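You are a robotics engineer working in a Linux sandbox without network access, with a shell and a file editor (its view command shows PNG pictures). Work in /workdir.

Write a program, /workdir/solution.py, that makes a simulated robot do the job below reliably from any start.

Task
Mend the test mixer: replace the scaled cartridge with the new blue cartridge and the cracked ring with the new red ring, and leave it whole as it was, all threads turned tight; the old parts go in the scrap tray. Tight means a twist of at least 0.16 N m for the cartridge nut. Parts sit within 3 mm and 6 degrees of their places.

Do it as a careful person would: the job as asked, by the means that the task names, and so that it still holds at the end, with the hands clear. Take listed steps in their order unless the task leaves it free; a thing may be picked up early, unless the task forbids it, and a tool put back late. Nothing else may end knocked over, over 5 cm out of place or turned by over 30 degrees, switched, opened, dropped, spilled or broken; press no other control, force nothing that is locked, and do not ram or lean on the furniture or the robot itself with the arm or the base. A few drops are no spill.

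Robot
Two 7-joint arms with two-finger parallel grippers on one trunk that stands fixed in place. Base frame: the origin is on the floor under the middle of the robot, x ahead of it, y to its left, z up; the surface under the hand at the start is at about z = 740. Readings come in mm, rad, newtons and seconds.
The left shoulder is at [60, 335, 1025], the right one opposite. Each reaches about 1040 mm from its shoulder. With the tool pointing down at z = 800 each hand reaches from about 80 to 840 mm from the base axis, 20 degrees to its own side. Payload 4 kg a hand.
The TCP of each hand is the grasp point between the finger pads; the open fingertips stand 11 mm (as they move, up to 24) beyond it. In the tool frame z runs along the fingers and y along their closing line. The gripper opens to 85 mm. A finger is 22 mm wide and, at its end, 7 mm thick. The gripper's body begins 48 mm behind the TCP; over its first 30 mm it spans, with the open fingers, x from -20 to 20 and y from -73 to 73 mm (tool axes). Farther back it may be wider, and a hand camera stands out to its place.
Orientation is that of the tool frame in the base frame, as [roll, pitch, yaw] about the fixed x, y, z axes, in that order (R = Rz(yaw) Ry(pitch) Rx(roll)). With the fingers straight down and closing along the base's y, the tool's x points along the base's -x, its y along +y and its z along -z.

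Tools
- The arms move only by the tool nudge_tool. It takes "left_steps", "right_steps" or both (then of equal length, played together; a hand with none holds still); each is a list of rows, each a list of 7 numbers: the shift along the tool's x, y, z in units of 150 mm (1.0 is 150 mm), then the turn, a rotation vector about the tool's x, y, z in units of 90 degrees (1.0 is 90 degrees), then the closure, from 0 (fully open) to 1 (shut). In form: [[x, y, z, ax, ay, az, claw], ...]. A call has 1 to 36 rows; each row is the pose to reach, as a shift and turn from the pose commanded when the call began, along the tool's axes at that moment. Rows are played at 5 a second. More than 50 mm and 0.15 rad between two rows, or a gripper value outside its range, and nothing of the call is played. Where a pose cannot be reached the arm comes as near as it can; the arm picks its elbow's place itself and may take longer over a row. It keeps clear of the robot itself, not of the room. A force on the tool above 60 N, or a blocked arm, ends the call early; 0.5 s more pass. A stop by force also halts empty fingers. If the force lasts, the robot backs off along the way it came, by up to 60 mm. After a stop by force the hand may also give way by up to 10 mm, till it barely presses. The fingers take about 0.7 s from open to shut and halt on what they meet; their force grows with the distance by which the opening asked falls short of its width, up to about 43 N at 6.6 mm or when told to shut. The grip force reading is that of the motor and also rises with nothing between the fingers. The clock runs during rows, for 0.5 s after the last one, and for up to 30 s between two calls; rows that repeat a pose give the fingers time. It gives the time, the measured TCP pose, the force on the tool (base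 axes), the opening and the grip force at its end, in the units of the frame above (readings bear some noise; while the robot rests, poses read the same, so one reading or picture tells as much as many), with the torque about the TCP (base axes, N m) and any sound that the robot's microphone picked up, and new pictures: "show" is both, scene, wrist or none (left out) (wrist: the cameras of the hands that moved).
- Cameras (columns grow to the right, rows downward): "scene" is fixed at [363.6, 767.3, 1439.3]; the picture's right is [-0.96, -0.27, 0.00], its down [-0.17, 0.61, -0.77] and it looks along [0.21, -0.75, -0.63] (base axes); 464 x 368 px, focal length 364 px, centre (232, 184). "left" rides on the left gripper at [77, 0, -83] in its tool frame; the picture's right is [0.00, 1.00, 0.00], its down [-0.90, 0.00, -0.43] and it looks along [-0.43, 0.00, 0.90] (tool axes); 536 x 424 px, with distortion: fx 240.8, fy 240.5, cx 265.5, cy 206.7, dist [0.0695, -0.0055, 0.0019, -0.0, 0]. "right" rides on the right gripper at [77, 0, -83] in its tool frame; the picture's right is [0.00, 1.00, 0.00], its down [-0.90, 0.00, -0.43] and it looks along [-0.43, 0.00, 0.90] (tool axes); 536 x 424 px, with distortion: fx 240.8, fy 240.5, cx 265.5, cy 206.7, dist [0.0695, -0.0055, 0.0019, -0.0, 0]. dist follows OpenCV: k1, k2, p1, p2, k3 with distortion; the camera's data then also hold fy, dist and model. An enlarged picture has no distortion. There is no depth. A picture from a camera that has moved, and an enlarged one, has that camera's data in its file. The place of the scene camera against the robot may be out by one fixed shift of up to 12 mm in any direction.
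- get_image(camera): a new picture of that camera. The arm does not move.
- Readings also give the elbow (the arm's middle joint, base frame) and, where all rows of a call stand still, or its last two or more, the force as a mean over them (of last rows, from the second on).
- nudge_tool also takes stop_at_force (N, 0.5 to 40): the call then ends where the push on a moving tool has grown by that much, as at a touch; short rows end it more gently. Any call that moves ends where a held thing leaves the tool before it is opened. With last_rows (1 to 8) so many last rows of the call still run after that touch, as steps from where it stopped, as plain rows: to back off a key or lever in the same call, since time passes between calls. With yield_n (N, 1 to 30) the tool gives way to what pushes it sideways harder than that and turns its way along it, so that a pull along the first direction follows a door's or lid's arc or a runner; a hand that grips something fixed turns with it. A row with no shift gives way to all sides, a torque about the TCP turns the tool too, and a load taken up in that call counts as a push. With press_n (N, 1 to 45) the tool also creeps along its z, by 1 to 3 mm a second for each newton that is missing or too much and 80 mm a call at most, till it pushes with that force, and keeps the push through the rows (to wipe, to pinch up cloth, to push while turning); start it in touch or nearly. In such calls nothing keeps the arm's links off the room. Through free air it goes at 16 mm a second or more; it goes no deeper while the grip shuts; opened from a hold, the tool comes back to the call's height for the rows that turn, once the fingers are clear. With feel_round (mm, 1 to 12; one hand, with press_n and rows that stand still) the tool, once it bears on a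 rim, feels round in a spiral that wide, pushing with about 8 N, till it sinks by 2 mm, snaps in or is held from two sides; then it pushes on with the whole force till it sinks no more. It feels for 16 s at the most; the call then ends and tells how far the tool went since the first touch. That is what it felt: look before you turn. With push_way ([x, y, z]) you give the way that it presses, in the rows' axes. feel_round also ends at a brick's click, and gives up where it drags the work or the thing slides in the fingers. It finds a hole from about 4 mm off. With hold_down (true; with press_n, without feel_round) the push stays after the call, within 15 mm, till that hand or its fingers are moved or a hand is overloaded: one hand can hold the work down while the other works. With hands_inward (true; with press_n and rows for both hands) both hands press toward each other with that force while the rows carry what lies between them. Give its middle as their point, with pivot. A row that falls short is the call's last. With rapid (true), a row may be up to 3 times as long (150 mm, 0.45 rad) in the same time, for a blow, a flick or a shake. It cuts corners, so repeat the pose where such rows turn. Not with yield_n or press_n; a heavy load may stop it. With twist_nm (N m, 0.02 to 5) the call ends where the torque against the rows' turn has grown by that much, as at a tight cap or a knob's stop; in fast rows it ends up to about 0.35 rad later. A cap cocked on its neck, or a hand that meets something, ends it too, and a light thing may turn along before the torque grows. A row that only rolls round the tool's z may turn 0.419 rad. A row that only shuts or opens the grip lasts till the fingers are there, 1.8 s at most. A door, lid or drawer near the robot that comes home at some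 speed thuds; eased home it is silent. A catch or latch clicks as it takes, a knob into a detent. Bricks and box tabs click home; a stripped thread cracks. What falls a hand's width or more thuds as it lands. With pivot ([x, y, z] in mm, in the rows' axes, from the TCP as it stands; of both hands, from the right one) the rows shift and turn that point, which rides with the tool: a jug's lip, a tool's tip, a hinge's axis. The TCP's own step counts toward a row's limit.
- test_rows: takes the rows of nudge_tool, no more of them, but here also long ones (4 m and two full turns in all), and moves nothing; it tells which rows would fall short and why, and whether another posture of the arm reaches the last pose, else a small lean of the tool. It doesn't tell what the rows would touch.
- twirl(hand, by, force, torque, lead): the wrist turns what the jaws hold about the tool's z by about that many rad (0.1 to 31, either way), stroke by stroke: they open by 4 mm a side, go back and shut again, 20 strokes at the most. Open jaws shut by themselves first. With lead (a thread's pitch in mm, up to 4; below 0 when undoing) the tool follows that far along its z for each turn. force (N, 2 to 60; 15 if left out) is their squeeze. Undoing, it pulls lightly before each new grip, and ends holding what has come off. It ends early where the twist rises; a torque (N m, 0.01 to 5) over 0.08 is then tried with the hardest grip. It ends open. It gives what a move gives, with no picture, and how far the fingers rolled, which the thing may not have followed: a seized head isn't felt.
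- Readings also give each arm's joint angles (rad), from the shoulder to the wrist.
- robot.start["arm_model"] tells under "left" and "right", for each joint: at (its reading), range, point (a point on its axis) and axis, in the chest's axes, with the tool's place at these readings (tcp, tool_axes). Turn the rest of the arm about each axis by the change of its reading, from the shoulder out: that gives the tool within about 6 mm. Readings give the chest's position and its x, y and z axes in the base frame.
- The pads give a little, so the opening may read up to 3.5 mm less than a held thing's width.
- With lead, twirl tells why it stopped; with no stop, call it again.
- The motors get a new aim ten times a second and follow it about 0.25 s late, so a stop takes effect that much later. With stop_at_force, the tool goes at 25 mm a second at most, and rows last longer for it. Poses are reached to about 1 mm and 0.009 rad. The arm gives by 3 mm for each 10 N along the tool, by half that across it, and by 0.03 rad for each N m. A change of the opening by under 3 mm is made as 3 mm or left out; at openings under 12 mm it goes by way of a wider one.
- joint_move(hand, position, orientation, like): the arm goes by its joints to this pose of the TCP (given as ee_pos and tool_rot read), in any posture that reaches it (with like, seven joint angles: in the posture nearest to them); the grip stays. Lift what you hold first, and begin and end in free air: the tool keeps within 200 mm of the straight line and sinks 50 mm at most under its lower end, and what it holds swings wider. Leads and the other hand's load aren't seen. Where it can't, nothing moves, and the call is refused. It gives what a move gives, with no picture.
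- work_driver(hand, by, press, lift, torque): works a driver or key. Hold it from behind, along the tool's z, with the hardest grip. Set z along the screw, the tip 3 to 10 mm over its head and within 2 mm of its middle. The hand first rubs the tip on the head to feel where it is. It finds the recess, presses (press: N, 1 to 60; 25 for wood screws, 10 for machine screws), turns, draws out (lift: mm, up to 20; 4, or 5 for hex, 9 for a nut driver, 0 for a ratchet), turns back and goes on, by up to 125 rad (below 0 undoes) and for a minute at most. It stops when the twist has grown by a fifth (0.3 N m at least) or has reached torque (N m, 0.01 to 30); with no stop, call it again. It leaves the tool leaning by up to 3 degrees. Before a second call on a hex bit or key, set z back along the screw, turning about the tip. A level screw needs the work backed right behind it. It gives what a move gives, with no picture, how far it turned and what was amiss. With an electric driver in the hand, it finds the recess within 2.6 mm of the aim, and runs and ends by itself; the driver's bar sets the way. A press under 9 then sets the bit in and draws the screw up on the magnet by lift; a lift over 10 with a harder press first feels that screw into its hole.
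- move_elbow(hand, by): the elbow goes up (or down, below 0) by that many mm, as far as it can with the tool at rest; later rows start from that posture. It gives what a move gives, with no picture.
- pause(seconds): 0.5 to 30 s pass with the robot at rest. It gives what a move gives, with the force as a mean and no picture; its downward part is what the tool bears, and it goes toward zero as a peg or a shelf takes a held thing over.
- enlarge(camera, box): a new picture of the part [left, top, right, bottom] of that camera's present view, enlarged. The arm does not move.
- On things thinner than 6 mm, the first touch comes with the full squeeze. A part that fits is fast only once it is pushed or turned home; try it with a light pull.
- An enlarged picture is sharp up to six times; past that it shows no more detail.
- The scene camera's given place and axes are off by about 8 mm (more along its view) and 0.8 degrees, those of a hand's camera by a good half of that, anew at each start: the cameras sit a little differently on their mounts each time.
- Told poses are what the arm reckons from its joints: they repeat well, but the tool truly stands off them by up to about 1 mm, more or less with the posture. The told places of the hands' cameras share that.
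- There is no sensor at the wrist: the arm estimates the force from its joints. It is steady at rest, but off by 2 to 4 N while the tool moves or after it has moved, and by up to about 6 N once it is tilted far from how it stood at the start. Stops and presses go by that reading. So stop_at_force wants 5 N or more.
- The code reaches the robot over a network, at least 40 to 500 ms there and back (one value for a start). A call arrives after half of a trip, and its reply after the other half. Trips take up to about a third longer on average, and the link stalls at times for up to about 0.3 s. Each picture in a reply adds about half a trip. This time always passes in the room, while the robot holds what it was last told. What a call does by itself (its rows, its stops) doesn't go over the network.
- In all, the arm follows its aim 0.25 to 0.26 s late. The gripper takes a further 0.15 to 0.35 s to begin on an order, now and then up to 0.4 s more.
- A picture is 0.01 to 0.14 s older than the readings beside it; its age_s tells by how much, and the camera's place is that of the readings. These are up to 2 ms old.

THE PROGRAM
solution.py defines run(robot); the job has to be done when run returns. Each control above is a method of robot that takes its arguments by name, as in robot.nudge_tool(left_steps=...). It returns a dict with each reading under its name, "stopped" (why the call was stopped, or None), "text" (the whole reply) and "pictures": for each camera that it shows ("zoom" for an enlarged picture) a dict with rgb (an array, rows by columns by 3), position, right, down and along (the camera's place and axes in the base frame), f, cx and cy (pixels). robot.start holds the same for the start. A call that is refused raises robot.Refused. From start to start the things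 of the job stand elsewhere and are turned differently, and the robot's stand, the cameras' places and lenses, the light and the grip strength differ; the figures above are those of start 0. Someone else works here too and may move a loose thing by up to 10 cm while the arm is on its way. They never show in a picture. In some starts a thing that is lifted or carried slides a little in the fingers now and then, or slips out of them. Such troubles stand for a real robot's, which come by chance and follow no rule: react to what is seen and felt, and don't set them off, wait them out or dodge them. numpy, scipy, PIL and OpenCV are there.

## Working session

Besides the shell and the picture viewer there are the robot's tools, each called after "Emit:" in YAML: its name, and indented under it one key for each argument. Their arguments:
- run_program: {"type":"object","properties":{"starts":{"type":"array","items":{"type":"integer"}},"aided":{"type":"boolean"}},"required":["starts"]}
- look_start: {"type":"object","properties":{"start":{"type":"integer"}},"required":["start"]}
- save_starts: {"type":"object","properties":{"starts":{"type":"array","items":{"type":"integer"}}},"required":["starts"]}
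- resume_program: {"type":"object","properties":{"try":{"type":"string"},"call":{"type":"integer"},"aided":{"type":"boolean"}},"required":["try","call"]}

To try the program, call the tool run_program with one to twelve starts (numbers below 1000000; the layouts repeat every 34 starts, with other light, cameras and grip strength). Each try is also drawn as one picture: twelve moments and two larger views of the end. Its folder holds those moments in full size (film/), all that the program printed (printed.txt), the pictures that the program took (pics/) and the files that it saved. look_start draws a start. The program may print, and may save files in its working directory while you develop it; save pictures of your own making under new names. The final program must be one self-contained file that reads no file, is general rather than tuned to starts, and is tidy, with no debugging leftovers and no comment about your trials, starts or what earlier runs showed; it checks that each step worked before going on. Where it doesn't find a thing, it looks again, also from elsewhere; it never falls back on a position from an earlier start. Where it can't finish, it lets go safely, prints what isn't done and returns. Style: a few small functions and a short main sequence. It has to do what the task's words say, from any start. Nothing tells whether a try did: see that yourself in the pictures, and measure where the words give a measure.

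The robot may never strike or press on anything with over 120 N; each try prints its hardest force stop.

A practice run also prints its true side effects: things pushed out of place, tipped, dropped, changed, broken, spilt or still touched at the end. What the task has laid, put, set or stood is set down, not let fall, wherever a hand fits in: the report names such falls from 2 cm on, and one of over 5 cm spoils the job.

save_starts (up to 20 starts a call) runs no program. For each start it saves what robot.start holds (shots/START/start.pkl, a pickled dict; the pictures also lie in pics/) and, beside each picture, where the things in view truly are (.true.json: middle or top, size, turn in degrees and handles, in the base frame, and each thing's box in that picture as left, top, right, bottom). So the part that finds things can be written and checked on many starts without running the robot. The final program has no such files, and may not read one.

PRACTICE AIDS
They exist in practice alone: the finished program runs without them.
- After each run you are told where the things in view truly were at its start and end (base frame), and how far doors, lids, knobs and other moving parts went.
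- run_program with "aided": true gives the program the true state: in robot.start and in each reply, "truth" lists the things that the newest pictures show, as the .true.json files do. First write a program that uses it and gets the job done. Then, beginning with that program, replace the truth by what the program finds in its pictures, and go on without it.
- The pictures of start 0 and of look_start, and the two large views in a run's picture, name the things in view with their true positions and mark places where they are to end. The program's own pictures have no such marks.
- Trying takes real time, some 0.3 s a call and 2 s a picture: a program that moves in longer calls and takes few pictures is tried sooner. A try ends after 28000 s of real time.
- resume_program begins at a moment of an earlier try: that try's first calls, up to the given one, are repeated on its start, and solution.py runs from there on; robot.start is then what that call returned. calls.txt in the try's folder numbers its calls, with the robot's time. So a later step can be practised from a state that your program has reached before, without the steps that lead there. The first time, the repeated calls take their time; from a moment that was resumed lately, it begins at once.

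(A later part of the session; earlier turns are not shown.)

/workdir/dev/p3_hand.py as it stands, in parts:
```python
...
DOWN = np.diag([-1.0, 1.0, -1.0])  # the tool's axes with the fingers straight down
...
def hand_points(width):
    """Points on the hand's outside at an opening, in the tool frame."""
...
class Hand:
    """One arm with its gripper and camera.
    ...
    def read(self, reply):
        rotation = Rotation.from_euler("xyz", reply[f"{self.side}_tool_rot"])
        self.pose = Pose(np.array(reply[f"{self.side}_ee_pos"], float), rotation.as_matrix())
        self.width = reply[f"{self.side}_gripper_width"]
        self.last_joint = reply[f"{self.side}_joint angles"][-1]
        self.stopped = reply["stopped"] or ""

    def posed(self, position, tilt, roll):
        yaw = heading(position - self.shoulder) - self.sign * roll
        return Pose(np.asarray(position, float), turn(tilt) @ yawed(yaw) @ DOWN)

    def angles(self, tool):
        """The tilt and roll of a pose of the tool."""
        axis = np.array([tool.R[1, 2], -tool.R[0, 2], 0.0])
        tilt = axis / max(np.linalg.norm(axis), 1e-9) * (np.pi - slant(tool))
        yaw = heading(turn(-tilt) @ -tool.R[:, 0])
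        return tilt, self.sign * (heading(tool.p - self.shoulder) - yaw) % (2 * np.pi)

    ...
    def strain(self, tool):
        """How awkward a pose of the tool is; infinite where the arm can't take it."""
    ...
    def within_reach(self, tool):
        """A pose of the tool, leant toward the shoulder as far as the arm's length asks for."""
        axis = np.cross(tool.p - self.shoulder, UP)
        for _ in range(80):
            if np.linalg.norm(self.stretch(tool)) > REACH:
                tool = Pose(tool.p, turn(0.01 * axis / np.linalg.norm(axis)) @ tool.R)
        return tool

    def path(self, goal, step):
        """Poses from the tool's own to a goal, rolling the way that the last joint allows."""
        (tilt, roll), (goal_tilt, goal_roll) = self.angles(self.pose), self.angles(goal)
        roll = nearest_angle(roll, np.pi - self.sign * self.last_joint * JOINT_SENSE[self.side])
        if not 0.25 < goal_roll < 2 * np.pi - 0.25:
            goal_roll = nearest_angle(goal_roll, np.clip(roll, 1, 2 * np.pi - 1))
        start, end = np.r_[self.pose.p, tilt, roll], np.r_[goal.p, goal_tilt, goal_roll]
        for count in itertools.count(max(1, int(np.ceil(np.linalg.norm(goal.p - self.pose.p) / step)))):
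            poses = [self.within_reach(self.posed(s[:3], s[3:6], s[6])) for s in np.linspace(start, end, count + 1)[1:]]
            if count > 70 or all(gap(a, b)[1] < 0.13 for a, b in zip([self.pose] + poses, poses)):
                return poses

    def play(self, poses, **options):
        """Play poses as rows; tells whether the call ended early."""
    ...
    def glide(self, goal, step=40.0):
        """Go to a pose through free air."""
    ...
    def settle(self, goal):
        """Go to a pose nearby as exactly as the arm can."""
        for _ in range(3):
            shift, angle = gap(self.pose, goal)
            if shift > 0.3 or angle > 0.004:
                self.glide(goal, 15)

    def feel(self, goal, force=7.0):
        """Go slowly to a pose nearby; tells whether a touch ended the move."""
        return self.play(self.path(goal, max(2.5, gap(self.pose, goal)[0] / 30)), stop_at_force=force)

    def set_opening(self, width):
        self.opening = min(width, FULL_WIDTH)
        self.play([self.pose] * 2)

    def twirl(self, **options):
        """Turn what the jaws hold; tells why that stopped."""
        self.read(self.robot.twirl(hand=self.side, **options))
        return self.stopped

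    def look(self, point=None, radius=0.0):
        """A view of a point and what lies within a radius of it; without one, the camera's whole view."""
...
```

```bash
cd /workdir; cat > dev/p1_parts.py <<'E'
"""Mend the test mixer: take it apart, swap its cartridge and ring, and build it up again.

Lengths are in mm and angles in rad, in the base frame unless told otherwise. A pose is a
position and a rotation matrix. A thing's pose is the middle of its foot, with z along its axis.
"""
import itertools
from collections import namedtuple

import cv2
import numpy as np
from scipy.optimize import least_squares
from scipy.spatial.transform import Rotation

Pose = namedtuple("Pose", "p R")
UP = np.array([0.0, 0.0, 1.0])
TABLE = 740.0
TIGHT = 0.4  # N m, for the cartridge nut
PITCH = 1.5  # of its thread
TRIES = 5  # for each step of the job


class Trouble(Exception):
    """A step did not work out."""


# ---------------------------------------------------------------- geometry

def turn(vector):
    return Rotation.from_rotvec(vector).as_matrix()


def yawed(angle):
    return turn(UP * angle)


def heading(vector):
    return np.arctan2(vector[1], vector[0])


def nearest_angle(angle, to):
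    return to + (angle - to + np.pi) % (2 * np.pi) - np.pi


def lifted(pose, by):
    return Pose(pose.p + UP * by, pose.R)


def place(pose, points):
    """Points given in a pose's own frame, in the outer frame."""
    return np.asarray(points, float) @ pose.R.T + pose.p


def compose(outer, inner):
    return Pose(place(outer, inner.p), outer.R @ inner.R)


def invert(pose):
    return Pose(-pose.R.T @ pose.p, pose.R.T)


def gap(a, b):
    """The distance and the angle between two poses."""
    return np.linalg.norm(a.p - b.p), Rotation.from_matrix(a.R.T @ b.R).magnitude()


def apart(a, b):
    """The level distance between two poses."""
    return np.linalg.norm((a.p - b.p)[:2])


def slant(pose):
    """The angle between a pose's z axis and the vertical."""
    return np.arccos(np.clip(pose.R[2, 2], -1, 1))


def spun(pose, count=24):
    """A pose, turned about its own z axis in even steps."""
    return [Pose(pose.p, pose.R @ yawed(2 * np.pi * k / count)) for k in range(count)]


def lattice(*axes):
    return np.stack(np.meshgrid(*axes, indexing="ij"), -1).reshape(-1, len(axes)).astype(float)


def circle(radius, z, count):
    a = np.arange(count) * 2 * np.pi / count
    return np.c_[radius * np.cos(a), radius * np.sin(a), np.full(count, float(z))]


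def fingertip(width):
    """How far the fingertips stand beyond the TCP at an opening."""
    return np.interp(width, [20, 35, 45, 56, 70, 85], [24.4, 23.2, 22.0, 20.2, 16.5, 11.1])


# ---------------------------------------------------------------- the things

class Part:
    """A turned part of the mixer.

    outline: (radius, height) of its outer edges, from the foot up; bore: the radius of the hole
    in its top; patch: (radius, height) of a circle that shows its colour; tips: how far over its
    foot the fingertips go; pinch: the height of the middle of the pads' touch; seat: its foot's
    height over the body's shoulder when fitted; mouth: that height where its close fit begins;
    push: the force that sends it home.
    """

    def __init__(self, name, colour, outline, bore, patch, tips=0, pinch=0, seat=0, mouth=0, push=0):
        self.name, self.colour, self.outline = name, colour, np.array(outline, float)
        self.bore, self.patch, self.tips, self.pinch = bore, circle(*patch, 24), tips, pinch
        self.seat, self.mouth, self.push = seat, mouth, push
        self.radius, self.height = self.outline.max(0)
        self.solids = [np.vstack([circle(r, z, 16) for r, z in outline])]  # convex pieces
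        self.pose, self.fitted = None, False

    def strokes(self, eye):
        """Points on the edges that may show from an eye, and their tangents; all in the part's frame."""
        rims = [(r, z) for r, z in self.outline] + [(self.bore, self.height)] * (self.bore > 0)
        strokes = [(rim, np.cross(UP, rim)) for rim in (circle(r, z, int(10 + 2.5 * r)) for r, z in rims)]
        for (r, low), (r_above, high) in zip(self.outline, self.outline[1:]):
            if r == r_above and np.hypot(*eye[:2]) > r:
                for a in heading(eye) + np.array([-1, 1]) * np.arccos(r / np.hypot(*eye[:2])):
                    strokes.append(line(*lattice([r * np.cos(a)], [r * np.sin(a)], [low + 1.5, high - 1.5])))
        return strokes

    def hides(self, points):
        r, heights = self.outline.T
        wall = np.interp(points[..., 2], heights + np.arange(len(r)) * 1e-6, r, left=0, right=0)
        return np.hypot(points[..., 0], points[..., 1]) < wall - 0.25

    def turns(self, pose):
        """The poses that count as the same as one."""
        return spun(pose)

    def grips(self, leans):
        """The ways to hold the part, as its poses in the tool frame."""
        for lean in leans:
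            R = turn([0, lean, 0]) @ DOWN
            beyond = (self.pinch - self.tips - 11 * abs(np.sin(lean))) / np.cos(lean)
            yield Pose(UP * (fingertip(2 * self.radius) - beyond) - R @ (UP * self.pinch), R)


class Lever(Part):
    """A hub with a handle along its x, and a red and a blue dot on top."""
    DOTS = np.array([[4.0, -7.5, 24.4], [4.0, 7.5, 24.4]])

    def __init__(self):
        super().__init__("lever", "grey", [(26, 0), (26, 22.3), (24.3, 24)], 0, (18, 24),
                         tips=3, pinch=13, seat=52, mouth=67.5, push=28)
        self.solids.append(lattice(np.linspace(20, 95, 6), [-12, 12], [6, 24]))

    def strokes(self, eye):
        rim = circle(4, 0, 24)
        return super().strokes(eye) + [(rim + dot, np.cross(UP, rim)) for dot in self.DOTS]

    def hides(self, points):
        return super().hides(points) | (np.abs(points - [58, 0, 15]) < [37, 11, 8]).all(-1)

    def turns(self, pose):
        return [pose]

    def grips(self, leans):
        for grip, yaw in itertools.product(super().grips(leans), (0, -0.3, 0.3, np.pi, np.pi - 0.3, np.pi + 0.3)):
            yield Pose(grip.p, grip.R @ yawed(yaw))


class Body(Part):
    """The mixer's body from its shoulder, with the spout along its x and the plate below."""
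    SHOULDER = 112.0  # over the table

    def __init__(self):
        super().__init__("mixer body", "brass", [(28, -20), (28, 0), (21.6, 0), (21.6, 11), (20.5, 12)], 18.5, (19.5, 12))
        self.solids += [lattice([-73, 73], [-73, 73], [20 - self.SHOULDER]), lattice([0, 120], [-17, 17], [-18])]


class Tray(Part):
    """The scrap tray; the edges of its rim tell where it stands."""
    FLOOR = 4.0

    def __init__(self):
        super().__init__("scrap tray", "red", [(75, 0), (75, 35)], 0, (50, 4), pinch=30)
        self.rims = [np.array([[1, 1, 1], [-1, 1, 1], [-1, -1, 1], [1, -1, 1]]) * [x, y, 35.0] for x, y in ((65, 60), (61, 56))]
        self.solids = [np.vstack([rim[[k - 1, k]] for rim in self.rims]) for k in range(4)]

    def strokes(self, eye):
        return [line(rim[k - 1], rim[k]) for rim in self.rims for k in range(4)]

    def hides(self, points):
        return np.zeros(points.shape[:-1], bool)


def line(a, b):
    points = np.linspace(a, b, int(np.linalg.norm(b - a) / 2.5) + 2)
    return points, np.tile(b - a, (len(points), 1))


def cartridge(name, colour):
    outline = [(16.3, 0), (17.5, 1.3), (17.5, 34.8), (16.4, 36), (11, 36), (11, 47), (10, 48),
               (4.5, 48), (4.5, 66.2), (3.3, 67.4)]
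    return Part(name, colour, outline, 0, (14, 36), tips=16, pinch=25, seat=0, mouth=12, push=15)


def ring(name, colour):
    return Part(name, colour, [(17, 0), (17, 10)], 11.3, (14, 10), tips=2, pinch=6, seat=38, mouth=48, push=10)


def nut():
    return Part("cartridge nut", "brass", [(24.6, 0), (24.6, 36)], 11.5, (18, 36),
                tips=12, pinch=24, seat=2, mouth=16, push=6)


def shroud():
    return Part("shroud", "grey", [(28, 0), (28, 49.7), (25.7, 52)], 7.5, (17, 52),
                tips=19, pinch=35, seat=0, mouth=38, push=25)
E
cat > dev/p2_see.py <<'E'


# ---------------------------------------------------------------- pictures

def camera_pose(picture):
    return Pose(np.array(picture["position"], float), np.c_[picture["right"], picture["down"], picture["along"]])


def corrected(camera, error):
    return compose(camera, Pose(error[:3], turn(error[3:])))


def table_gains(rgb):
    """Gains that take a camera's colour cast out, from a picture that mostly shows the green table."""
    height, width = rgb.shape[:2]
    return np.array([95, 120, 98]) / np.median(rgb[height // 7:height * 3 // 5, width // 5:-width // 5], (0, 1))


class View:
    """An enlarged (so undistorted) picture of a hand's camera, with the mount's error taken out."""

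    def __init__(self, picture, hand):
        self.rgb = (picture["rgb"] * hand.gains).astype(np.float32)
        self.f, self.centre = picture["f"], np.array([picture["cx"], picture["cy"]])
        self.told = camera_pose(picture)
        self.camera = corrected(self.told, hand.error)
        self.tool, self.width, self.load, self.grip = hand.pose, hand.width, hand.part, hand.grip
        self.fields = {}

    def project(self, points):
        d = (points - self.camera.p) @ self.camera.R
        return d[..., :2] / np.maximum(d[..., 2:], 1.0) * self.f + self.centre

    def sample(self, image, points):
        """An image's values at a table of points; 0 outside the picture."""
        return cv2.remap(image, self.project(points).astype(np.float32), None, cv2.INTER_LINEAR)

    def shows(self, points):
        """Which points lie in the picture, and neither behind the fingers nor behind what they hold."""
        pixels = self.project(points)
        inside = ((pixels > 3) & (pixels < np.array(self.rgb.shape[1::-1]) - 4)).all(-1)
        eye = place(invert(self.tool), self.camera.p)
        rays = place(invert(self.tool), points) - eye
        tip, half = fingertip(self.width), self.width / 2
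        for level in np.arange(-12, 13, 3.0):
            along = (level - eye[0]) / np.minimum(rays[..., 0], -1e-6)
            y, z = np.abs(eye[1] + along * rays[..., 1]), eye[2] + along * rays[..., 2]
            finger = (y > half - 0.7) & (y < half + 12 + np.clip(1.5 * (tip - 15 - z), 0, 60))
            inside &= ~((along < 1.02) & (z < tip + 1) & (finger | (z < -35)))
        if self.load:
            middle = place(self.grip, UP * self.load.height / 2) - eye
            size = np.hypot(self.load.radius, self.load.height / 2)
            miss = np.linalg.norm(np.cross(rays, middle), axis=-1) / np.linalg.norm(rays, axis=-1)
            inside &= (miss > size) | (np.linalg.norm(rays - middle, axis=-1) < size + 15)
        return inside

    def mask(self, colour):
        """1 where the picture has a colour, else 0."""
        r, g, b = cv2.split(np.log(cv2.GaussianBlur(self.rgb, (0, 0), 0.9) + 2))
        r, b = r - g, b - g
        green = (r < -0.11) & (b < -0.07) & (b - r < 0.3) & (g > 3)
        red = (r > 0.42) & (b > -0.45 * r - 0.1)
        blue = (b - r > 0.35) & (b > 0.08)
        brass = (b < -0.42) & (r > 0) & ~red
        tan = (r - b > 0.2) & (r > 0.04) & ~red
        return {"green": green, "red": red, "blue": blue, "brass": brass, "tan": tan,
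                "grey": ~(green | red | blue | brass)}[colour].astype(np.float32)

    def blobs(self, colour, z, least, most):
        """The middles of a colour's patches at the height z whose areas lie in a range (mm²)."""
        _, _, stats, pixels = cv2.connectedComponentsWithStats(self.mask(colour).astype(np.uint8))
        rays = np.c_[(pixels[1:] - self.centre) / self.f, np.ones(len(pixels) - 1)] @ self.camera.R.T
        depth = (z - self.camera.p[2]) / np.minimum(rays[:, 2], -1e-6)
        area = stats[1:, cv2.CC_STAT_AREA] * (depth / self.f) ** 2 / np.linalg.norm(rays, axis=1)
        return (self.camera.p + rays * depth[:, None])[(area > least) & (area < most)]

    def dot_pairs(self, z):
        """The pairs of a red and a blue dot, as on the lever, at the height z."""
        pairs = itertools.product(self.blobs("red", z, 12, 90), self.blobs("blue", z, 12, 90))
        return [np.array(pair) for pair in pairs if 11 < np.linalg.norm(pair[0] - pair[1]) < 19]

    def edge_field(self, blur):
        """The strength of edges at a blur (pixels), as a vector at twice their normal's angle."""
        blur = round(max(blur, 1.0), 1)
        if blur not in self.fields:
            image = cv2.GaussianBlur(np.sqrt(self.rgb), (0, 0), blur)
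            gx, gy = (cv2.Sobel(image, cv2.CV_32F, *axis) * blur / 8 for axis in ((1, 0), (0, 1)))
            xx, xy, yy = (gx * gx).sum(2), (gx * gy).sum(2), (gy * gy).sum(2)
            size = np.sqrt(xx + yy) + 1e-6
            self.fields[blur] = np.dstack([xx - yy, 2 * xy]) / (size * (size + 0.2))[..., None]
        return self.fields[blur]


def visible_edges(view, part, pose):
    """Points on the edges that a part shows in a view, and their tangents, in the part's frame."""
    eye = place(invert(pose), view.camera.p)
    points, tangents = map(np.vstack, zip(*part.strokes(eye)))
    rays = (eye - points) / np.linalg.norm(eye - points, axis=1, keepdims=True)
    hidden = part.hides(points[:, None] + rays[:, None] * np.arange(1.0, 70, 1.5)[:, None]).any(1)
    keep = ~hidden & view.shows(place(pose, points))
    return points[keep], tangents[keep] / np.linalg.norm(tangents[keep], axis=1, keepdims=True)


def match(view, part, guess, spread, axes=np.eye(3)):
    """How well (0 to 1) a part's edges match a picture at the best pose near a guess, and that pose.

    spread: how far the guess may be out along and about the given axes. The search draws poses
    at random, and narrows down on the best of them while the picture gets sharper.
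    """
    pivot, spread = UP * part.pinch, np.array(spread, float) + 1e-6
    dice, mean, scatter = np.random.default_rng(0), np.zeros(6), np.eye(6)
    scale = view.f / np.linalg.norm(view.camera.p - place(guess, pivot))

    def poses(draws):
        R = turn((draws * spread)[..., 3:] @ axes.T) @ guess.R
        return Pose(place(guess, pivot) + (draws * spread)[..., :3] @ axes.T - R @ pivot, R)

    for blur in (1.6, 1.1, 0.8, 0.55, 0.55, 0.4, 0.4, 0.28, 0.28, 0.2, 0.2, 0.2, 0.2):
        pose = poses(mean)
        points, tangents = visible_edges(view, part, pose)
        if len(points) < 40:
            return 0.0, pose
        along = view.project(place(pose, points + 0.1 * tangents)) - view.project(place(pose, points))
        double = 2 * np.arctan2(along[:, 0], -along[:, 1])
        draws = dice.multivariate_normal(mean, scatter, 2500 if blur > 1 else 500)
        p, R = poses(draws)
        field = view.sample(view.edge_field(blur * scale), points @ R.transpose(0, 2, 1) + p[:, None])
        scores = (field[..., 0] * np.cos(double) + field[..., 1] * np.sin(double)).mean(1)
        best = np.argsort(0.002 * (draws ** 2).sum(1) - scores)[:25]
        shift, mean = draws[best] - mean, np.average(draws[best], 0, np.arange(25, 0, -1) ** 2)
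        scatter = 0.8 * np.cov(draws[best].T) + 0.15 * shift.T @ shift / 25 + 0.1 * scatter
    return scores[best[0]], poses(mean)


def recognise(view, part, guesses, spread, axes=np.eye(3)):
    """A part's pose near one of some guesses; None unless both its edges and its colour show."""
    score, pose = max((match(view, part, guess, spread, axes) for guess in guesses), key=lambda m: m[0], default=(0, None))
    if score < 0.33:
        return None
    patch = place(pose, part.patch)
    patch = patch[view.shows(patch)]
    return pose if len(patch) and view.sample(view.mask(part.colour), patch[None]).mean() > 0.35 else None
E
python3 - <<'E'
s=open('/workdir/dev/p3_hand.py').read()
s=s.replace("np.pi - self.sign * self.last_joint * JOINT_SENSE[self.side]","np.pi - self.last_joint")
open('/workdir/dev/p3_hand.py','w').write(s)
E
cat > dev/p4_bench.py <<'E'


# ---------------------------------------------------------------- the bench

CELL, CORNER, CELLS = 2.5, np.array([100.0, -800.0]), (420, 640)  # the map of the table


def cells(points):
    """The map's row and column for some points."""
    return np.clip(np.round((points[..., :2] - CORNER) / CELL), 0, np.array(CELLS) - 1).astype(np.int32)


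def distance_to(mask):
    return cv2.distanceTransform((~mask).astype(np.uint8), cv2.DIST_L2, 5) * CELL


def widened(heights, by):
    size = 2 * round(by / CELL) + 1
    return cv2.dilate(heights, cv2.getStructuringElement(cv2.MORPH_ELLIPSE, (size, size)))


def depth_in(heights, points):
    """How far the deepest of some points lies under a map of heights."""
    return (heights[tuple(cells(points).T)] - points[:, 2]).max()


class Bench:
    """What is known of the table and the things on it, and the ways of the hands between them."""

    def __init__(self, robot):
        self.hands = [Hand(robot, "right"), Hand(robot, "left")]
        self.body, self.tray, self.nut, self.shroud, self.lever = Body(), Tray(), nut(), shroud(), Lever()
        self.old_cartridge, self.new_cartridge = cartridge("scaled cartridge", "tan"), cartridge("blue cartridge", "blue")
        self.old_ring, self.new_ring = ring("cracked ring", "brass"), ring("red ring", "red")
        self.things = [self.body, self.old_cartridge, self.new_cartridge, self.nut, self.old_ring, self.new_ring,
                       self.shroud, self.lever, self.tray]
        self.grid = lattice(np.arange(CELLS[0]), np.arange(CELLS[1]), [0]).reshape(*CELLS, 3) * CELL + [*CORNER, TABLE]
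        self.seen, self.bare = np.zeros(CELLS, bool), np.zeros(CELLS, bool)
        self.ground = np.full(CELLS, TABLE, np.float32)

    def set_mixer(self, lever):
        """Place the whole mixer by its lever's pose."""
        self.body.pose, self.body.fitted = lifted(lever, -self.lever.seat), True
        for part in (self.old_cartridge, self.nut, self.old_ring, self.shroud, self.lever):
            part.pose, part.fitted = self.seat_of(part), True

    def seat_of(self, part):
        return lifted(self.body.pose, part.seat)

    def chart(self, view):
        """Note where the table is bare. What hides a large part of it, as the card does, counts as a steep ramp."""
        shown = view.shows(self.grid)
        self.seen |= shown
        self.bare |= shown & (view.sample(view.mask("green"), self.grid) > 0.5)
        hidden = ~self.bare & (self.grid[..., 0] > 400)
        bulky = hidden & self.seen & (distance_to(self.seen & (distance_to(~hidden) > 110)) < 150)
        self.ground = (TABLE + bulky * np.minimum(2 * CELL * np.cumsum(bulky, 0), 280)).astype(np.float32)

    def heights(self, without=()):
        """A map of how high things stand on the table."""
        held = [hand.part for hand in self.hands]
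        solids = [place(thing.pose, solid) for thing in self.things if thing.pose and thing not in [*without, *held]
                  for solid in thing.solids]
        heights = np.zeros(CELLS, np.float32)
        for solid in sorted(solids, key=lambda points: points[:, 2].max()):
            cv2.fillConvexPoly(heights, cv2.convexHull(cells(solid)[:, ::-1].copy()), solid[:, 2].max())
        return np.maximum(heights, self.ground)

    def surroundings(self, part):
        """The map with wider and wider margins, without a part and what may touch it on the mixer."""
        heights = self.heights([part] + [thing for thing in self.things[1:] if thing.fitted and part.fitted])
        return [widened(heights, margin) for margin in (2, 8, 16, 28)]

    def stance(self, hand, part, grip, spots, maps, rise=40.0):
        """The best way to have a gripped part at one of some poses: its cost, the tool's pose and the part's."""
        points = hand_points(2 * part.radius + PLAY)
        best = np.inf, None, None
        for spot in spots:
            tool = compose(spot, invert(grip))
            cost = (hand.strain(tool) + hand.strain(lifted(tool, rise))) / 2
            if cost < best[0]:
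                hull = place(tool, points)
                cost += sum(price for heights, price in zip(maps, (np.inf, 3, 1, 0.3)) if depth_in(heights, hull) > 1)
                best = min(best, (cost, tool, spot), key=lambda option: option[0])
        return best

    def travel(self, hand, goal):
        """Go up, across and down to a pose, clear of all things; the other hand makes room first."""
        for other in self.hands:
            home = other.posed([330, -430 * other.sign, 1080], np.zeros(3), 0.7)
            if other is not hand and apart(other.pose, home) > 30 and not other.part:
                self.cross(other, home)
        self.cross(hand, hand.within_reach(goal))

    def cross(self, hand, goal):
        points = np.vstack([hand_points(hand.width)] + [place(hand.grip, solid) for solid in (hand.part.solids if hand.part else ())])
        heights = np.maximum(widened(self.heights(), 20) + 12, TABLE + 78)
        level = max(tool.p[2] + depth_in(heights, place(tool, points)) for tool in [hand.pose] + hand.path(goal, 12))
        if level > hand.pose.p[2] + 3:
            hand.glide(lifted(hand.pose, level - hand.pose.p[2]))
        if level > goal.p[2] + 3:
            hand.glide(lifted(goal, level - goal.p[2]))
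        hand.glide(goal)

    def free_spots(self, hand, part):
        """Poses for a part on the bare table, the best first: with room round them, and near the mixer."""
        room = distance_to(~self.bare | (self.heights() > TABLE + 1))[::8, ::8]
        spots = self.grid[::8, ::8]
        extent = max(np.hypot(*solid[:, :2].T).max() for solid in part.solids)
        worth = (np.minimum(room - extent, 90) - 0.15 * np.linalg.norm(spots - self.body.pose.p, axis=-1)
                 - 0.5 * np.maximum(np.abs(np.linalg.norm((spots - hand.shoulder)[..., :2], axis=-1) - 500) - 100, 0))
        order = np.argsort(-worth[room > extent + 20])
        return [Pose(spot, np.eye(3)) for spot in spots[room > extent + 20][order]]
E
```

```text
(no output)
```

```bash
cd /workdir; python3 - <<'E'
s=open('dev/p4_bench.py').read()
a=s.index("    def surroundings(self"); b=s.index("    def travel(self")
s=s[:a]+'''    def on_mixer(self, pose):
        return apart(pose, self.body.pose) < 15 and pose.p[2] > self.body.pose.p[2] - 10

    def rise(self, part, pose):
        """How far a part goes straight up from a pose before it is free."""
        return part.clear - part.seat if self.on_mixer(pose) else 40.0

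    def stances(self, hand, part, grips, spots):
        """For each grip, the best way to hold a part at one of some poses: its cost, and that pose."""
        fitted = [thing for thing in self.things[1:] if thing.fitted and self.on_mixer(spots[0])]
        heights = self.heights(without=[part] + fitted)
        margins = [(widened(heights, margin), price) for margin, price in ((2, np.inf), (8, 3), (16, 1), (28, 0.3))]
        points, rise = hand_points(2 * part.radius + PLAY), self.rise(part, spots[0])
        for grip in grips:
            best = np.inf, None
            for spot in spots:
                tool = tool_for(spot, grip)
                cost = (hand.strain(tool) + hand.strain(lifted(tool, rise))) / 2
                if cost < best[0]:
                    cost += sum(price for margin, price in margins if depth_in(margin, place(tool, points)) > 1.5)
                    best = min(best, (cost, spot), key=lambda option: option[0])
            yield best

    def plan(self, part, goals=(), hands=None):
        """The best hand and grip to take a part to one of some goals, and the tool's pose at both ends."""
        at_mixer = part.fitted or any(self.on_mixer(goal) for goal in goals)
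        grips = list(part.grips([0.0] if part is self.nut and at_mixer else LEANS))
        options = []
        for hand in hands or self.hands:
            starts = list(self.stances(hand, part, grips, part.turns(part.pose)))
            ends = self.stances(hand, part, grips, [pose for goal in goals for pose in part.turns(goal)]) if goals else starts
            options += [(first + last, hand, grip, start, end) for grip, (first, start), (last, end) in zip(grips, starts, ends)]
        cost, hand, grip, start, end = min(options, key=lambda option: option[0])
        if cost == np.inf:
            raise Trouble(f"no hand can take the {part.name} where it has to go")
        return Plan(hand, grip, tool_for(start, grip), tool_for(end, grip))

'''+s[b:]
s=s.replace(" and not other.part:",":")
s=s.replace('''CELL, CORNER''','''PLAY = 20.0  # by which the fingers open wider than a part
LEANS = (0.0, 0.08, -0.08, 0.16, -0.16, 0.24, -0.24, 0.32, -0.32, 0.4, -0.4)
Plan = namedtuple("Plan", "hand grip start end")
CELL, CORNER''',1)
s=s.replace('''def cells(points):''','''def tool_for(pose, grip):
    return compose(pose, invert(grip))


def cells(points):''',1)
open('dev/p4_bench.py','w').write(s)
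s=open('dev/p1_parts.py').read()
s=s.replace("seat=0, mouth=0, push=0):","seat=0, mouth=0, clear=74, push=0):").replace("self.seat, self.mouth, self.push = seat, mouth, push","self.seat, self.mouth, self.clear, self.push = seat, mouth, clear, push")
s=s.replace("mouth=12, push=15","mouth=12, clear=20, push=15").replace("mouth=67.5, push","mouth=67.5, clear=76, push")
s=s.replace("""close fit begins;
    push:""","""close fit begins;
    clear: where it is free of the mixer; push:""")
open('dev/p1_parts.py','w').write(s)
E
cat > dev/p5_job.py <<'E'


# ---------------------------------------------------------------- finding things

STANDING = (5, 5, 1.5, 0.005, 0.005, 0.05)  # how far guesses may be out
ROUGH = (9, 9, 1.5, 0.005, 0.005, 0.2)
SEATED = (2, 2, 4, 0.03, 0.03, 0.05)
HELD = (3, 0.6, 4, 0.005, 0.08, 0.03)
VANTAGES = [(400, -200), (690, -200), (690, 200), (400, 200), (760, 0), (560, -450), (560, 450), (520, 0), (780, -380)]


def sight(hand, thing, guess, spread=STANDING, axes=np.eye(3)):
    """A close look at a thing: its pose near a guess, or None."""
    view = hand.look(place(guess, UP * thing.height / 2), np.hypot(thing.radius, thing.height / 2) + 14)
    return recognise(view, thing, [guess], spread, axes)


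def lever_pose(dots):
    R = yawed(heading(dots[1] - dots[0]) - np.pi / 2)
    return Pose(dots.mean(0) - R @ Lever.DOTS.mean(0), R)


def vantage(bench, spot):
    """Bring a hand's camera over a spot of the table; a hand that holds something does so itself."""
    hand = min(bench.hands, key=lambda h: (h.part is None, np.linalg.norm(h.shoulder[:2] - spot)))
    way = spot - hand.shoulder[:2]
    bench.travel(hand, hand.posed([*(spot + 30 * way / np.linalg.norm(way)), 1060], np.zeros(3), 0.4))
    return hand


def find_lever(bench):
    """The rough pose of the lever on the mixer."""
    top = TABLE + Body.SHOULDER + bench.lever.seat + bench.lever.height
    for hand, x in itertools.product(bench.hands * 2, (560, 480)):
        bench.travel(hand, hand.posed([x, -120 * hand.sign, 1130], np.zeros(3), 0.4))
        for y in (0, -200 * hand.sign):
            view = hand.look(np.array([x + 80, y, top]), 150)
            for dots in view.dot_pairs(top):
                if recognise(hand.look(dots.mean(0), 50), bench.lever, [lever_pose(dots)], (3, 3, 10, 0.01, 0.01, 0.1)):
                    return lever_pose(dots)
    raise Trouble("the mixer is not to be seen")


def calibrate(bench, hand):
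    """Work out the error of a camera's mount from views of the lever's dots all round; returns the dots."""
    dots, sightings = place(bench.lever.pose, Lever.DOTS), []
    across = np.cross(dots[0] - hand.shoulder, UP)
    for lean, roll, offset in [(0.15, 0.5, (0, 0, 75)), (0.3, 1.7, (30, 45, 110)), (0.15, 3.2, (20, -20, 75)),
                               (0.8, 3.0, (10, 30, 130)), (0.75, 1.6, (20, 0, 135)), (0.7, 0.5, (40, 0, 110))]:
        R = hand.posed(dots[0], lean * across / np.linalg.norm(across), roll).R
        bench.travel(hand, Pose(dots.mean(0) - R @ offset, R))
        view = hand.look(dots.mean(0), 45)
        pairs = [pair for pair in view.dot_pairs(dots[0, 2]) if np.linalg.norm(pair - dots) < 55]
        sightings += [(view, view.project(pair)) for pair in pairs[:1]]
    if len(sightings) < 5:
        raise Trouble(f"the {hand.side} camera does not see the lever's dots")

    def misses(x):
        result = [x[:3] / 20, x[3:6] / 0.02]
        for view, pixels in sightings:
            d = place(invert(corrected(view.told, x[:6])), x[6:].reshape(2, 3))
            result.append((d[:, :2] - (pixels - view.centre) / view.f * d[:, 2:]).ravel())
        return np.concatenate(result)

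    solved = least_squares(misses, np.r_[np.zeros(6), dots.ravel()], x_scale="jac", loss="soft_l1", f_scale=0.5)
    if np.median(np.abs(solved.fun)) > 0.5:
        raise Trouble(f"the views of the {hand.side} camera do not agree")
    hand.error = solved.x[:6]
    return solved.x[6:].reshape(2, 3)


def guesses(bench, view, thing, spot):
    """Poses that a thing may have, where its colour shows at a spot."""
    if thing is bench.lever:
        return [lever_pose(dots) for dots in view.dot_pairs(TABLE + thing.height)]
    foot = Pose(np.r_[spot[:2], TABLE], thing.pose.R if thing is bench.tray and thing.pose else np.eye(3))
    return [Pose(foot.p, foot.R @ yawed(a)) for a in (np.arange(-1.5, 1.7, 0.39) if thing is bench.tray else [0])]


def pick_out(bench, hand, view, thing):
    """Look closer at the patches of a thing's colour in a view; tells whether one is the thing."""
    size = np.pi * thing.radius ** 2
    spots = view.blobs(thing.colour, TABLE + 0.6 * thing.height, 0.25 * size, 4 * size)
    spots = sorted(spots, key=lambda spot: np.linalg.norm(spot - (thing.pose or bench.body.pose).p))
    for spot in [spot for spot in spots if bench.ground[tuple(cells(spot))] < TABLE + 40][:3]:
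        close = hand.look(spot, 1.5 * thing.radius + (55 if thing is bench.lever else 25))
        pose = recognise(close, thing, guesses(bench, close, thing, spot), ROUGH)
        if pose:
            thing.pose, thing.fitted = pose, False
            return True
    return False


def search(bench, thing):
    """Look for a thing from above, first where it was last, then from all over the table."""
    last = (thing.pose or bench.body.pose).p[:2]
    for spot in [last] + sorted(np.array(VANTAGES, float), key=lambda spot: np.linalg.norm(spot - last)):
        hand = vantage(bench, np.clip(spot, [330, -600], [790, 600]))
        if pick_out(bench, hand, hand.look(), thing):
            return
    raise Trouble(f"the {thing.name} is not to be seen")


def survey(bench):
    """Find the mixer, set the cameras right, map the table, and find the tray and the new parts."""
    bench.set_mixer(find_lever(bench))
    bench.set_mixer(lever_pose(np.mean([calibrate(bench, hand) for hand in bench.hands], 0)))
    wanted = [bench.tray, bench.new_cartridge, bench.new_ring]
    for spot in np.array(VANTAGES[3::-1], float):
        hand = vantage(bench, spot)
        view = hand.look()
        bench.chart(view)
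        wanted = [thing for thing in wanted if not pick_out(bench, hand, view, thing)]
    for thing in wanted:
        search(bench, thing)


# ---------------------------------------------------------------- handling parts

def hover(bench, hand, part, tool):
    """Bring the open hand over a part."""
    hand.opening = min(2 * part.radius + PLAY, FULL_WIDTH)
    bench.travel(hand, lifted(tool, part.height - part.tips + 25))


def reach_for(bench, part, goals, hands):
    """Bring the open fingers round a part, wherever it turns out to be; returns the hand."""
    for _ in range(4):
        plan = bench.plan(part, goals, hands)
        hand, expected = plan.hand, part.pose
        hover(bench, hand, part, plan.start)
        seen = sight(hand, part, expected)
        if not seen:
            search(bench, part)
            continue
        part.pose = seen
        if apart(seen, expected) > 6:
            continue
        tool = Pose(plan.start.p + seen.p - expected.p, plan.start.R)
        hand.settle(lifted(tool, min(part.height - part.tips + 6, 40)))
        blocked = hand.feel(tool) and gap(hand.pose, tool)[0] > 3
        last = None if blocked else sight(hand, part, seen, (3, 3, 1, 0.005, 0.005, 0.03))
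        if last and apart(last, seen) < 5:
            part.pose = Pose(np.r_[last.p[:2], seen.p[2]], last.R)
            hand.settle(Pose(tool.p + part.pose.p - seen.p, tool.R))
            return hand
    raise Trouble(f"the fingers do not get round the {part.name}")


def unscrew(hand):
    for _ in range(4):
        if "come off" in hand.twirl(by=-28.0, force=40, lead=-PITCH, torque=1.0):
            return
    raise Trouble("the cartridge nut does not come off")


def take(bench, part, goals=(), hands=None):
    """Grip a part so that it can go to one of some goals, and lift it free; returns the hand."""
    hand = reach_for(bench, part, goals, hands)
    hand.set_opening(0)
    if abs(hand.width - 2 * part.radius) > 3.5:
        raise Trouble(f"the fingers missed the {part.name}")
    grip = compose(invert(hand.pose), part.pose)
    if part is bench.nut and part.fitted:
        unscrew(hand)
    hand.part, hand.grip, part.fitted = part, Pose(grip.p * [1, 0, 1], grip.R), False
    hand.glide(lifted(hand.pose, bench.rise(part, part.pose)), 8)
    return hand


def bring_over(bench, hand, spots, height):
    """Carry the held part to a height over one of some poses, and see how it sits in the fingers.

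    Returns that pose, and the tool's pose that has the part there.
    """
    (cost, spot), = bench.stances(hand, hand.part, [hand.grip], spots)
    if cost == np.inf:
        raise Trouble(f"the {hand.part.name} can't be brought to its place in this grip")
    bench.travel(hand, lifted(tool_for(spot, hand.grip), height))
    seen = sight(hand, hand.part, compose(hand.pose, hand.grip), HELD, hand.pose.R)
    if not seen:
        raise Trouble(f"the {hand.part.name} does not sit in the fingers as it should")
    hand.grip = compose(invert(hand.pose), seen)
    return spot, tool_for(spot, hand.grip)


def let_go(hand, spread=STANDING):
    """Open the fingers, draw them up and look at the part; returns its pose, or None."""
    part, hand.part = hand.part, None
    part.pose = compose(hand.pose, hand.grip)
    hand.set_opening(2 * part.radius + 14)
    hand.glide(lifted(hand.pose, part.height - part.tips + 22), 15)
    seen = sight(hand, part, part.pose, spread)
    part.pose = seen or part.pose
    return seen


def set_down(hand, tool):
    """Lower the held part till it stands, and let go."""
    part = hand.part
    hand.glide(lifted(tool, 15), 15)
    for _ in range(2):
        if hand.feel(lifted(tool, -6)) and hand.pose.p[2] < tool.p[2] + 3.5:
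            break
    if hand.pose.p[2] > tool.p[2] + 3.5:
        raise Trouble(f"something is in the way under the {part.name}")
    if not let_go(hand):
        raise Trouble(f"the {part.name} does not stand where it was set")


def lay_aside(bench, part):
    """Stand a part on the bare table."""
    hand = next((hand for hand in bench.hands if hand.part is part), None) or take(bench, part)
    spots = [pose for spot in bench.free_spots(hand, part)[:40:8] for pose in spun(spot, 12)]
    if not spots:
        raise Trouble(f"there is no room for the {part.name}")
    set_down(hand, bring_over(bench, hand, spots, 40)[1])


def in_tray(bench, part):
    inside = place(invert(bench.tray.pose), part.pose.p)
    return not part.fitted and (np.abs(inside) < [55, 50, 30]).all()


def tray_spots(bench, part):
    """The two places in the tray, without one that the other old part takes."""
    spots = [Pose(place(bench.tray.pose, [x, 0, Tray.FLOOR]), np.eye(3)) for x in (-25, 25)]
    other = bench.old_ring if part is bench.old_cartridge else bench.old_cartridge
    return [max(spots, key=lambda spot: apart(spot, other.pose))] if in_tray(bench, other) else spots


def scrap(bench, part):
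    """Stand an old part in the tray."""
    tray = bench.tray
    hand = take(bench, part, tray_spots(bench, part))
    for _ in range(3):
        _, tool = bring_over(bench, hand, [pose for spot in tray_spots(bench, part) for pose in spun(spot)], 60)
        before, contents = tray.pose, [old for old in (bench.old_ring, bench.old_cartridge) if old is not part and in_tray(bench, old)]
        seen = sight(hand, tray, tray.pose)
        if seen and apart(seen, before) < 8:
            return set_down(hand, tool)
        search(bench, tray)
        for old in contents:
            old.pose = compose(tray.pose, compose(invert(before), old.pose))
    raise Trouble("the scrap tray does not stay in one place")


def push_home(hand, tool):
    """Lower the held part into its fit, feeling for it where it bears on a rim, and push it home."""
    part, way = hand.part, (hand.pose.R.T @ -UP).tolist()
    entry = part.mouth - part.seat
    if hand.feel(lifted(tool, entry + 3)) and hand.pose.p[2] > tool.p[2] + entry + 6:
        raise Trouble(f"the {part.name} meets something over the mixer")
    hand.settle(lifted(tool, entry + 3))
    hand.feel(lifted(tool, -3), 8)
    if hand.pose.p[2] > tool.p[2] + entry - 3:
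        hand.play([hand.pose] * 2, press_n=max(part.push, 10), feel_round=4, push_way=way)
    hand.play([hand.pose] * 6, press_n=part.push, push_way=way)


def tighten(bench, hand, seat):
    """Turn the nut, which lies on its thread, till it is tight."""
    nut, hand.part = hand.part, None
    nut.pose = compose(hand.pose, hand.grip)
    hand.set_opening(2 * nut.radius + 8)
    upright = hand.posed(np.r_[seat.p[:2], nut.pose.p[2] + nut.tips + fingertip(2 * nut.radius)], np.zeros(3), hand.angles(hand.pose)[1])
    hand.settle(upright)
    for _ in range(3):
        if "torque asked" in hand.twirl(by=28.0, force=25, lead=PITCH, torque=TIGHT):
            hand.part, hand.grip = nut, compose(invert(hand.pose), seat)
            return
    raise Trouble("the cartridge nut does not come tight")


def fit(bench, part, below):
    """Fit a part to the mixer, on top of another, and see that it sits right."""
    if part.fitted:
        lay_aside(bench, part)
    plan = bench.plan(part, [bench.seat_of(part)])
    hand = plan.hand
    hover(bench, hand, part, lifted(plan.end, part.clear - part.seat - part.height))
    base = sight(hand, below, bench.seat_of(below), (2.5, 2.5, 1.5, 0.003, 0.003, 0))
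    if not base:
        raise Trouble(f"the {below.name} does not show where it should be")
    seat = Pose(base.p + UP * (part.seat - below.seat), bench.body.pose.R)
    take(bench, part, [seat], [hand])
    seat, tool = bring_over(bench, hand, part.turns(seat), part.clear - part.seat)
    hand.settle(lifted(tool, part.clear - part.seat))
    push_home(hand, tool)
    part.fitted = True
    if part is bench.nut:
        tighten(bench, hand, seat)
    seen = let_go(hand, SEATED)
    if not seen or gap(seen, seat)[0] > 2.2 or slant(seen) > 0.07 or (part is bench.lever and gap(seen, seat)[1] > 0.08):
        raise Trouble(f"the {part.name} does not sit right")


# ---------------------------------------------------------------- the job

def make_safe(bench):
    """Stand what a hand holds on the table, and bring the open hands up."""
    for hand in bench.hands:
        if hand.part:
            hand.part.fitted = False
            hand.glide(lifted(hand.pose, bench.rise(hand.part, compose(hand.pose, hand.grip))), 8)
            lay_aside(bench, hand.part)
        elif hand.opening < hand.width + 5:
            hand.set_opening(hand.width + 12)


def attempt(bench, step, *things):
    """Do a step of the job, starting it over where it goes wrong."""
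    for _ in range(TRIES):
        try:
            make_safe(bench)
            return step(bench, *things)
        except Trouble as trouble:
            print(f"Trouble: {trouble}.")
    raise Trouble("it went wrong too often")


def run(robot):
    bench = Bench(robot)
    steps = [("find everything", survey),
             ("take the lever off", lay_aside, bench.lever),
             ("take the shroud off", lay_aside, bench.shroud),
             ("put the cracked ring in the tray", scrap, bench.old_ring),
             ("take the nut off", lay_aside, bench.nut),
             ("put the scaled cartridge in the tray", scrap, bench.old_cartridge),
             ("fit the blue cartridge", fit, bench.new_cartridge, bench.body),
             ("screw the nut tight", fit, bench.nut, bench.new_cartridge),
             ("fit the red ring", fit, bench.new_ring, bench.nut),
             ("fit the shroud", fit, bench.shroud, bench.nut),
             ("fit the lever", fit, bench.lever, bench.shroud)]
    try:
        while steps:
            attempt(bench, *steps[0][1:])
            steps.pop(0)
        print("The mixer is mended.")
    except Trouble:
        print("Not done:", "; ".join(step[0] for step in steps))
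    for hand in bench.hands:
        hand.glide(lifted(hand.pose, max(0, 1020 - hand.pose.p[2])))
E
cat > dev/harness.py <<'E'


# ================================================================ dev harness
import pickle, time, traceback, sys
np.set_printoptions(suppress=True, precision=2, linewidth=220)
LOG = {"f": None, "truth": {}, "clock": 0.0, "n": 0, "views": [], "calls": 0}
NAMES = {"lever": "mixer lever", "shroud": "tap shroud"}

def log(*a):
    print(f"[{LOG['calls']:3d} {LOG['clock']:6.1f}]", *a, file=LOG["f"], flush=True)

def true_foot(name):
    t = LOG["truth"].get(NAMES.get(name, name))
    if not t: return None
    c = np.array(t["centre"], float)
    if name == "lever":
        a = np.radians(t["yaw"] - 90); c[:2] -= 34.5 * np.array([np.cos(a), np.sin(a)])
    return np.r_[c[:2], t["foot_top_z"][0], t["tilt"], t["yaw"]]

class Proxy:
    def __init__(s, robot):
        s._r, s.start, s.Refused = robot, robot.start, robot.Refused
        s._note(robot.start)
    def _note(s, r):
        for t in r.get("truth") or []:
            if "centre" in t: LOG["truth"][t["name"]] = t
        LOG["clock"] = r.get("clock", LOG["clock"])
    def __getattr__(s, name):
        def call(**kw):
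            r = getattr(s._r, name)(**kw); LOG["calls"] += 1
            s._note(r)
            if name != "enlarge":
                side = kw.get("hand") or ("left" if "left_steps" in kw else "right")
                rows = kw.get(side + "_steps")
                opts = {k: v for k, v in kw.items() if not k.endswith("steps") and k not in ("push_way", "hand")}
                g = lambda k: np.array(r[f"{side}_{k}"])
                log("   ", name[:5], side[0], len(rows) if rows else "", opts or "", "p", g("ee_pos"), "F", g("wrist_force"), "Tz %.2f" % g("ft_torque")[2], "w", g("gripper_width"), "j7 %.2f" % g("joint angles")[6], ("STOP " + r["stopped"][:110]) if r["stopped"] else "")
                extra = [l for l in r["text"].split("\n") if not any(l.startswith(x) for x in ("left_", "right_", "clock", "chest", "truth"))]
                if name == "twirl" or "feel_round" in kw or "sound" in r["text"] or "heard" in r["text"]: log("      TEXT", " | ".join(extra)[:500])
            return r
        return call

def traced(name, before=None):
    f = globals()[name]
    def g(*a, **k):
        log(name, *[getattr(x, "name", getattr(x, "side", "")) for x in a if hasattr(x, "name") or hasattr(x, "side")])
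        return f(*a, **k)
    globals()[name] = g
for _n in ("survey", "calibrate", "search", "lay_aside", "scrap", "fit", "take", "bring_over", "set_down", "push_home", "let_go", "tighten", "unscrew"):
    if _n in globals(): traced(_n)

_look = Hand.look
def _look2(self, *a):
    v = _look(self, *a); LOG["n"] += 1; v.n = LOG["n"]; v.side = self.side
    LOG["views"].append(dict(n=v.n, side=self.side, png=cv2.imencode(".png", np.clip(v.rgb / self.gains + .5, 0, 255).astype(np.uint8))[1], gains=self.gains, f=v.f, centre=v.centre,
        told=tuple(v.told), error=self.error.copy(), tool=tuple(v.tool), width=v.width, load=v.load.name if v.load else None, grip=tuple(v.grip) if v.grip else None,
        truth=dict(LOG["truth"]), fits=[], clock=LOG["clock"]))
    return v
Hand.look = _look2

_match, _recognise = match, recognise
def match(view, part, guess, spread, axes=np.eye(3)):
    s, p = _match(view, part, guess, spread, axes)
    view.scores = getattr(view, "scores", []) + [(s, p, guess)]
    return s, p
def recognise(view, part, guesses, spread, axes=np.eye(3)):
    view.scores = []; t0 = time.process_time()
    r = _recognise(view, part, guesses, spread, axes)
    if not view.scores: log("  see", view.n, part.name, "no guess"); return r
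    s, p, g = max(view.scores, key=lambda m: m[0])
    t = true_foot(part.name)
    patch = place(p, part.patch); patch = patch[view.shows(patch)]
    col = view.sample(view.mask(part.colour), patch[None]).mean() if len(patch) else -1
    log("  see", view.n, view.side[0], part.name, "OK" if r else "NO", "score %.2f col %.2f" % (s, col), "p", p.p, "tilt", np.degrees(p.R[:2, 2]), "yaw %.1f" % np.degrees(heading(p.R[:, 0])), "moved", p.p - g.p,
        *(("ERR", p.p - t[:3], "true tilt/yaw", t[3:]) if t is not None else ()), "%.1fs" % (time.process_time() - t0))
    LOG["views"][view.n - 1]["fits"].append(dict(name=part.name, ok=r is not None, score=s, pose=tuple(p), guess=tuple(g), spread=spread, axes=axes, true=t))
    return r

_plan = Bench.plan
def _plan2(self, part, *a):
    t0 = time.process_time(); p = _plan(self, part, *a)
    log("  plan", part.name, p.hand.side, "lean %.2f" % np.arcsin(-p.grip.R[0, 2]), "rolls %.2f %.2f" % (p.hand.angles(p.start)[1], p.hand.angles(p.end)[1]), p.start.p, p.end.p, "%.1fs" % (time.process_time() - t0))
    return p
Bench.plan = _plan2
_init = Bench.__init__
def _init2(self, robot):
    _init(self, robot); LOG["bench"] = self
Bench.__init__ = _init2
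_tinit = Trouble.__init__
def _tinit2(self, *a):
    _tinit(self, *a); log("TROUBLE", *a)
Trouble.__init__ = _tinit2

_run = run
def run(robot):
    LOG["f"] = open("log.txt", "w"); t0 = time.time()
    try:
        _run(Proxy(robot))
    except Exception:
        traceback.print_exc(file=LOG["f"]); print(traceback.format_exc()[-700:])
    b = LOG["bench"]
    log("END errors", *[np.r_[h.error[:3], np.degrees(h.error[3:])] for h in b.hands], "body", b.body.pose and b.body.pose.p, "real %.0f s" % (time.time() - t0), "pics", LOG["n"])
    pickle.dump(LOG["views"], open("views.pkl", "wb"))
    h = np.clip((b.heights() - TABLE), 0, 255).astype(np.uint8)
    cv2.imwrite("map.png", np.dstack([h, b.bare * 90 + h // 2, (~b.seen) * 120 + h // 2]).astype(np.uint8)[::-1, ::-1])
E
cat > dev/build.sh <<'E'
#!/bin/bash
cd /workdir
if [ "$1" = final ]; then cat dev/p[1-5]_*.py > solution.py; else cat dev/p[1-5]_*.py dev/harness.py $1 > solution.py; fi
python3 -c "import ast;ast.parse(open('solution.py').read())" && python3 -m pyflakes solution.py 2>/dev/null | head; wc -l solution.py
E
chmod +x dev/build.sh; dev/build.sh; python3 -c "
import solution"
```

```text
1094 solution.py
```

Emit:
run_program:
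  starts: [0]
  aided: true

```text
start 0: the program ran to its end; ended at 1643 s after 216 calls; force stops 0; side effects: none; picture: runs/013_start0/film.png
truly, at the start (base frame, mm): blue cartridge middle [760.0, -128.0, 774.0], turned 128.0 degrees; red ring middle [521.0, -303.0, 745.0], turned -178.0 degrees; tap shroud middle [630.0, 0.0, 878.0], turned -90.0 degrees; mixer lever middle [595.0, 0.0, 916.0], turned -90.0 degrees; scrap tray top [607.0, 352.0, 744.0], turned -110.0 degrees; scrap tray middle [607.0, 352.0, 757.0], turned -110.0 degrees
truly, at the end (base frame, mm): blue cartridge middle [760.0, -128.0, 774.0], turned 128.0 degrees; red ring middle [521.0, -303.0, 745.0], turned -178.0 degrees; cartridge nut middle [630.0, 0.0, 877.0], turned -170.0 degrees; tap shroud middle [380.0, -101.0, 766.0], turned -120.0 degrees; mixer lever middle [386.0, 157.0, 752.0], turned -88.0 degrees; scaled cartridge middle [631.0, 0.0, 886.0], turned -90.0 degrees; cracked ring middle [596.0, 325.0, 749.0], turned -53.0 degrees; scrap tray top [607.0, 352.0, 744.0], turned -110.0 degrees; leaflet middle [935.0, -155.0, 873.0], turned -94.0 degrees; scrap tray middle [607.0, 352.0, 757.0], turned -110.0 degrees
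solution.py:528: RuntimeWarning: overflow encountered in multiply
  return cv2.distanceTransform((~mask).astype(np.uint8), cv2.DIST_L2, 5) * CELL
Trouble: the cartridge nut does not come off.
Trouble: the cartridge nut does not come off.
Trouble: the cartridge nut does not come off.
Trouble: the cartridge nut does not come off.
Trouble: the cartridge nut does not come off.
Not done: take the nut off; put the scaled cartridge in the tray; fit the blue cartridge; screw the nut tight; fit the red ring; fit the shroud; fit the lever
```

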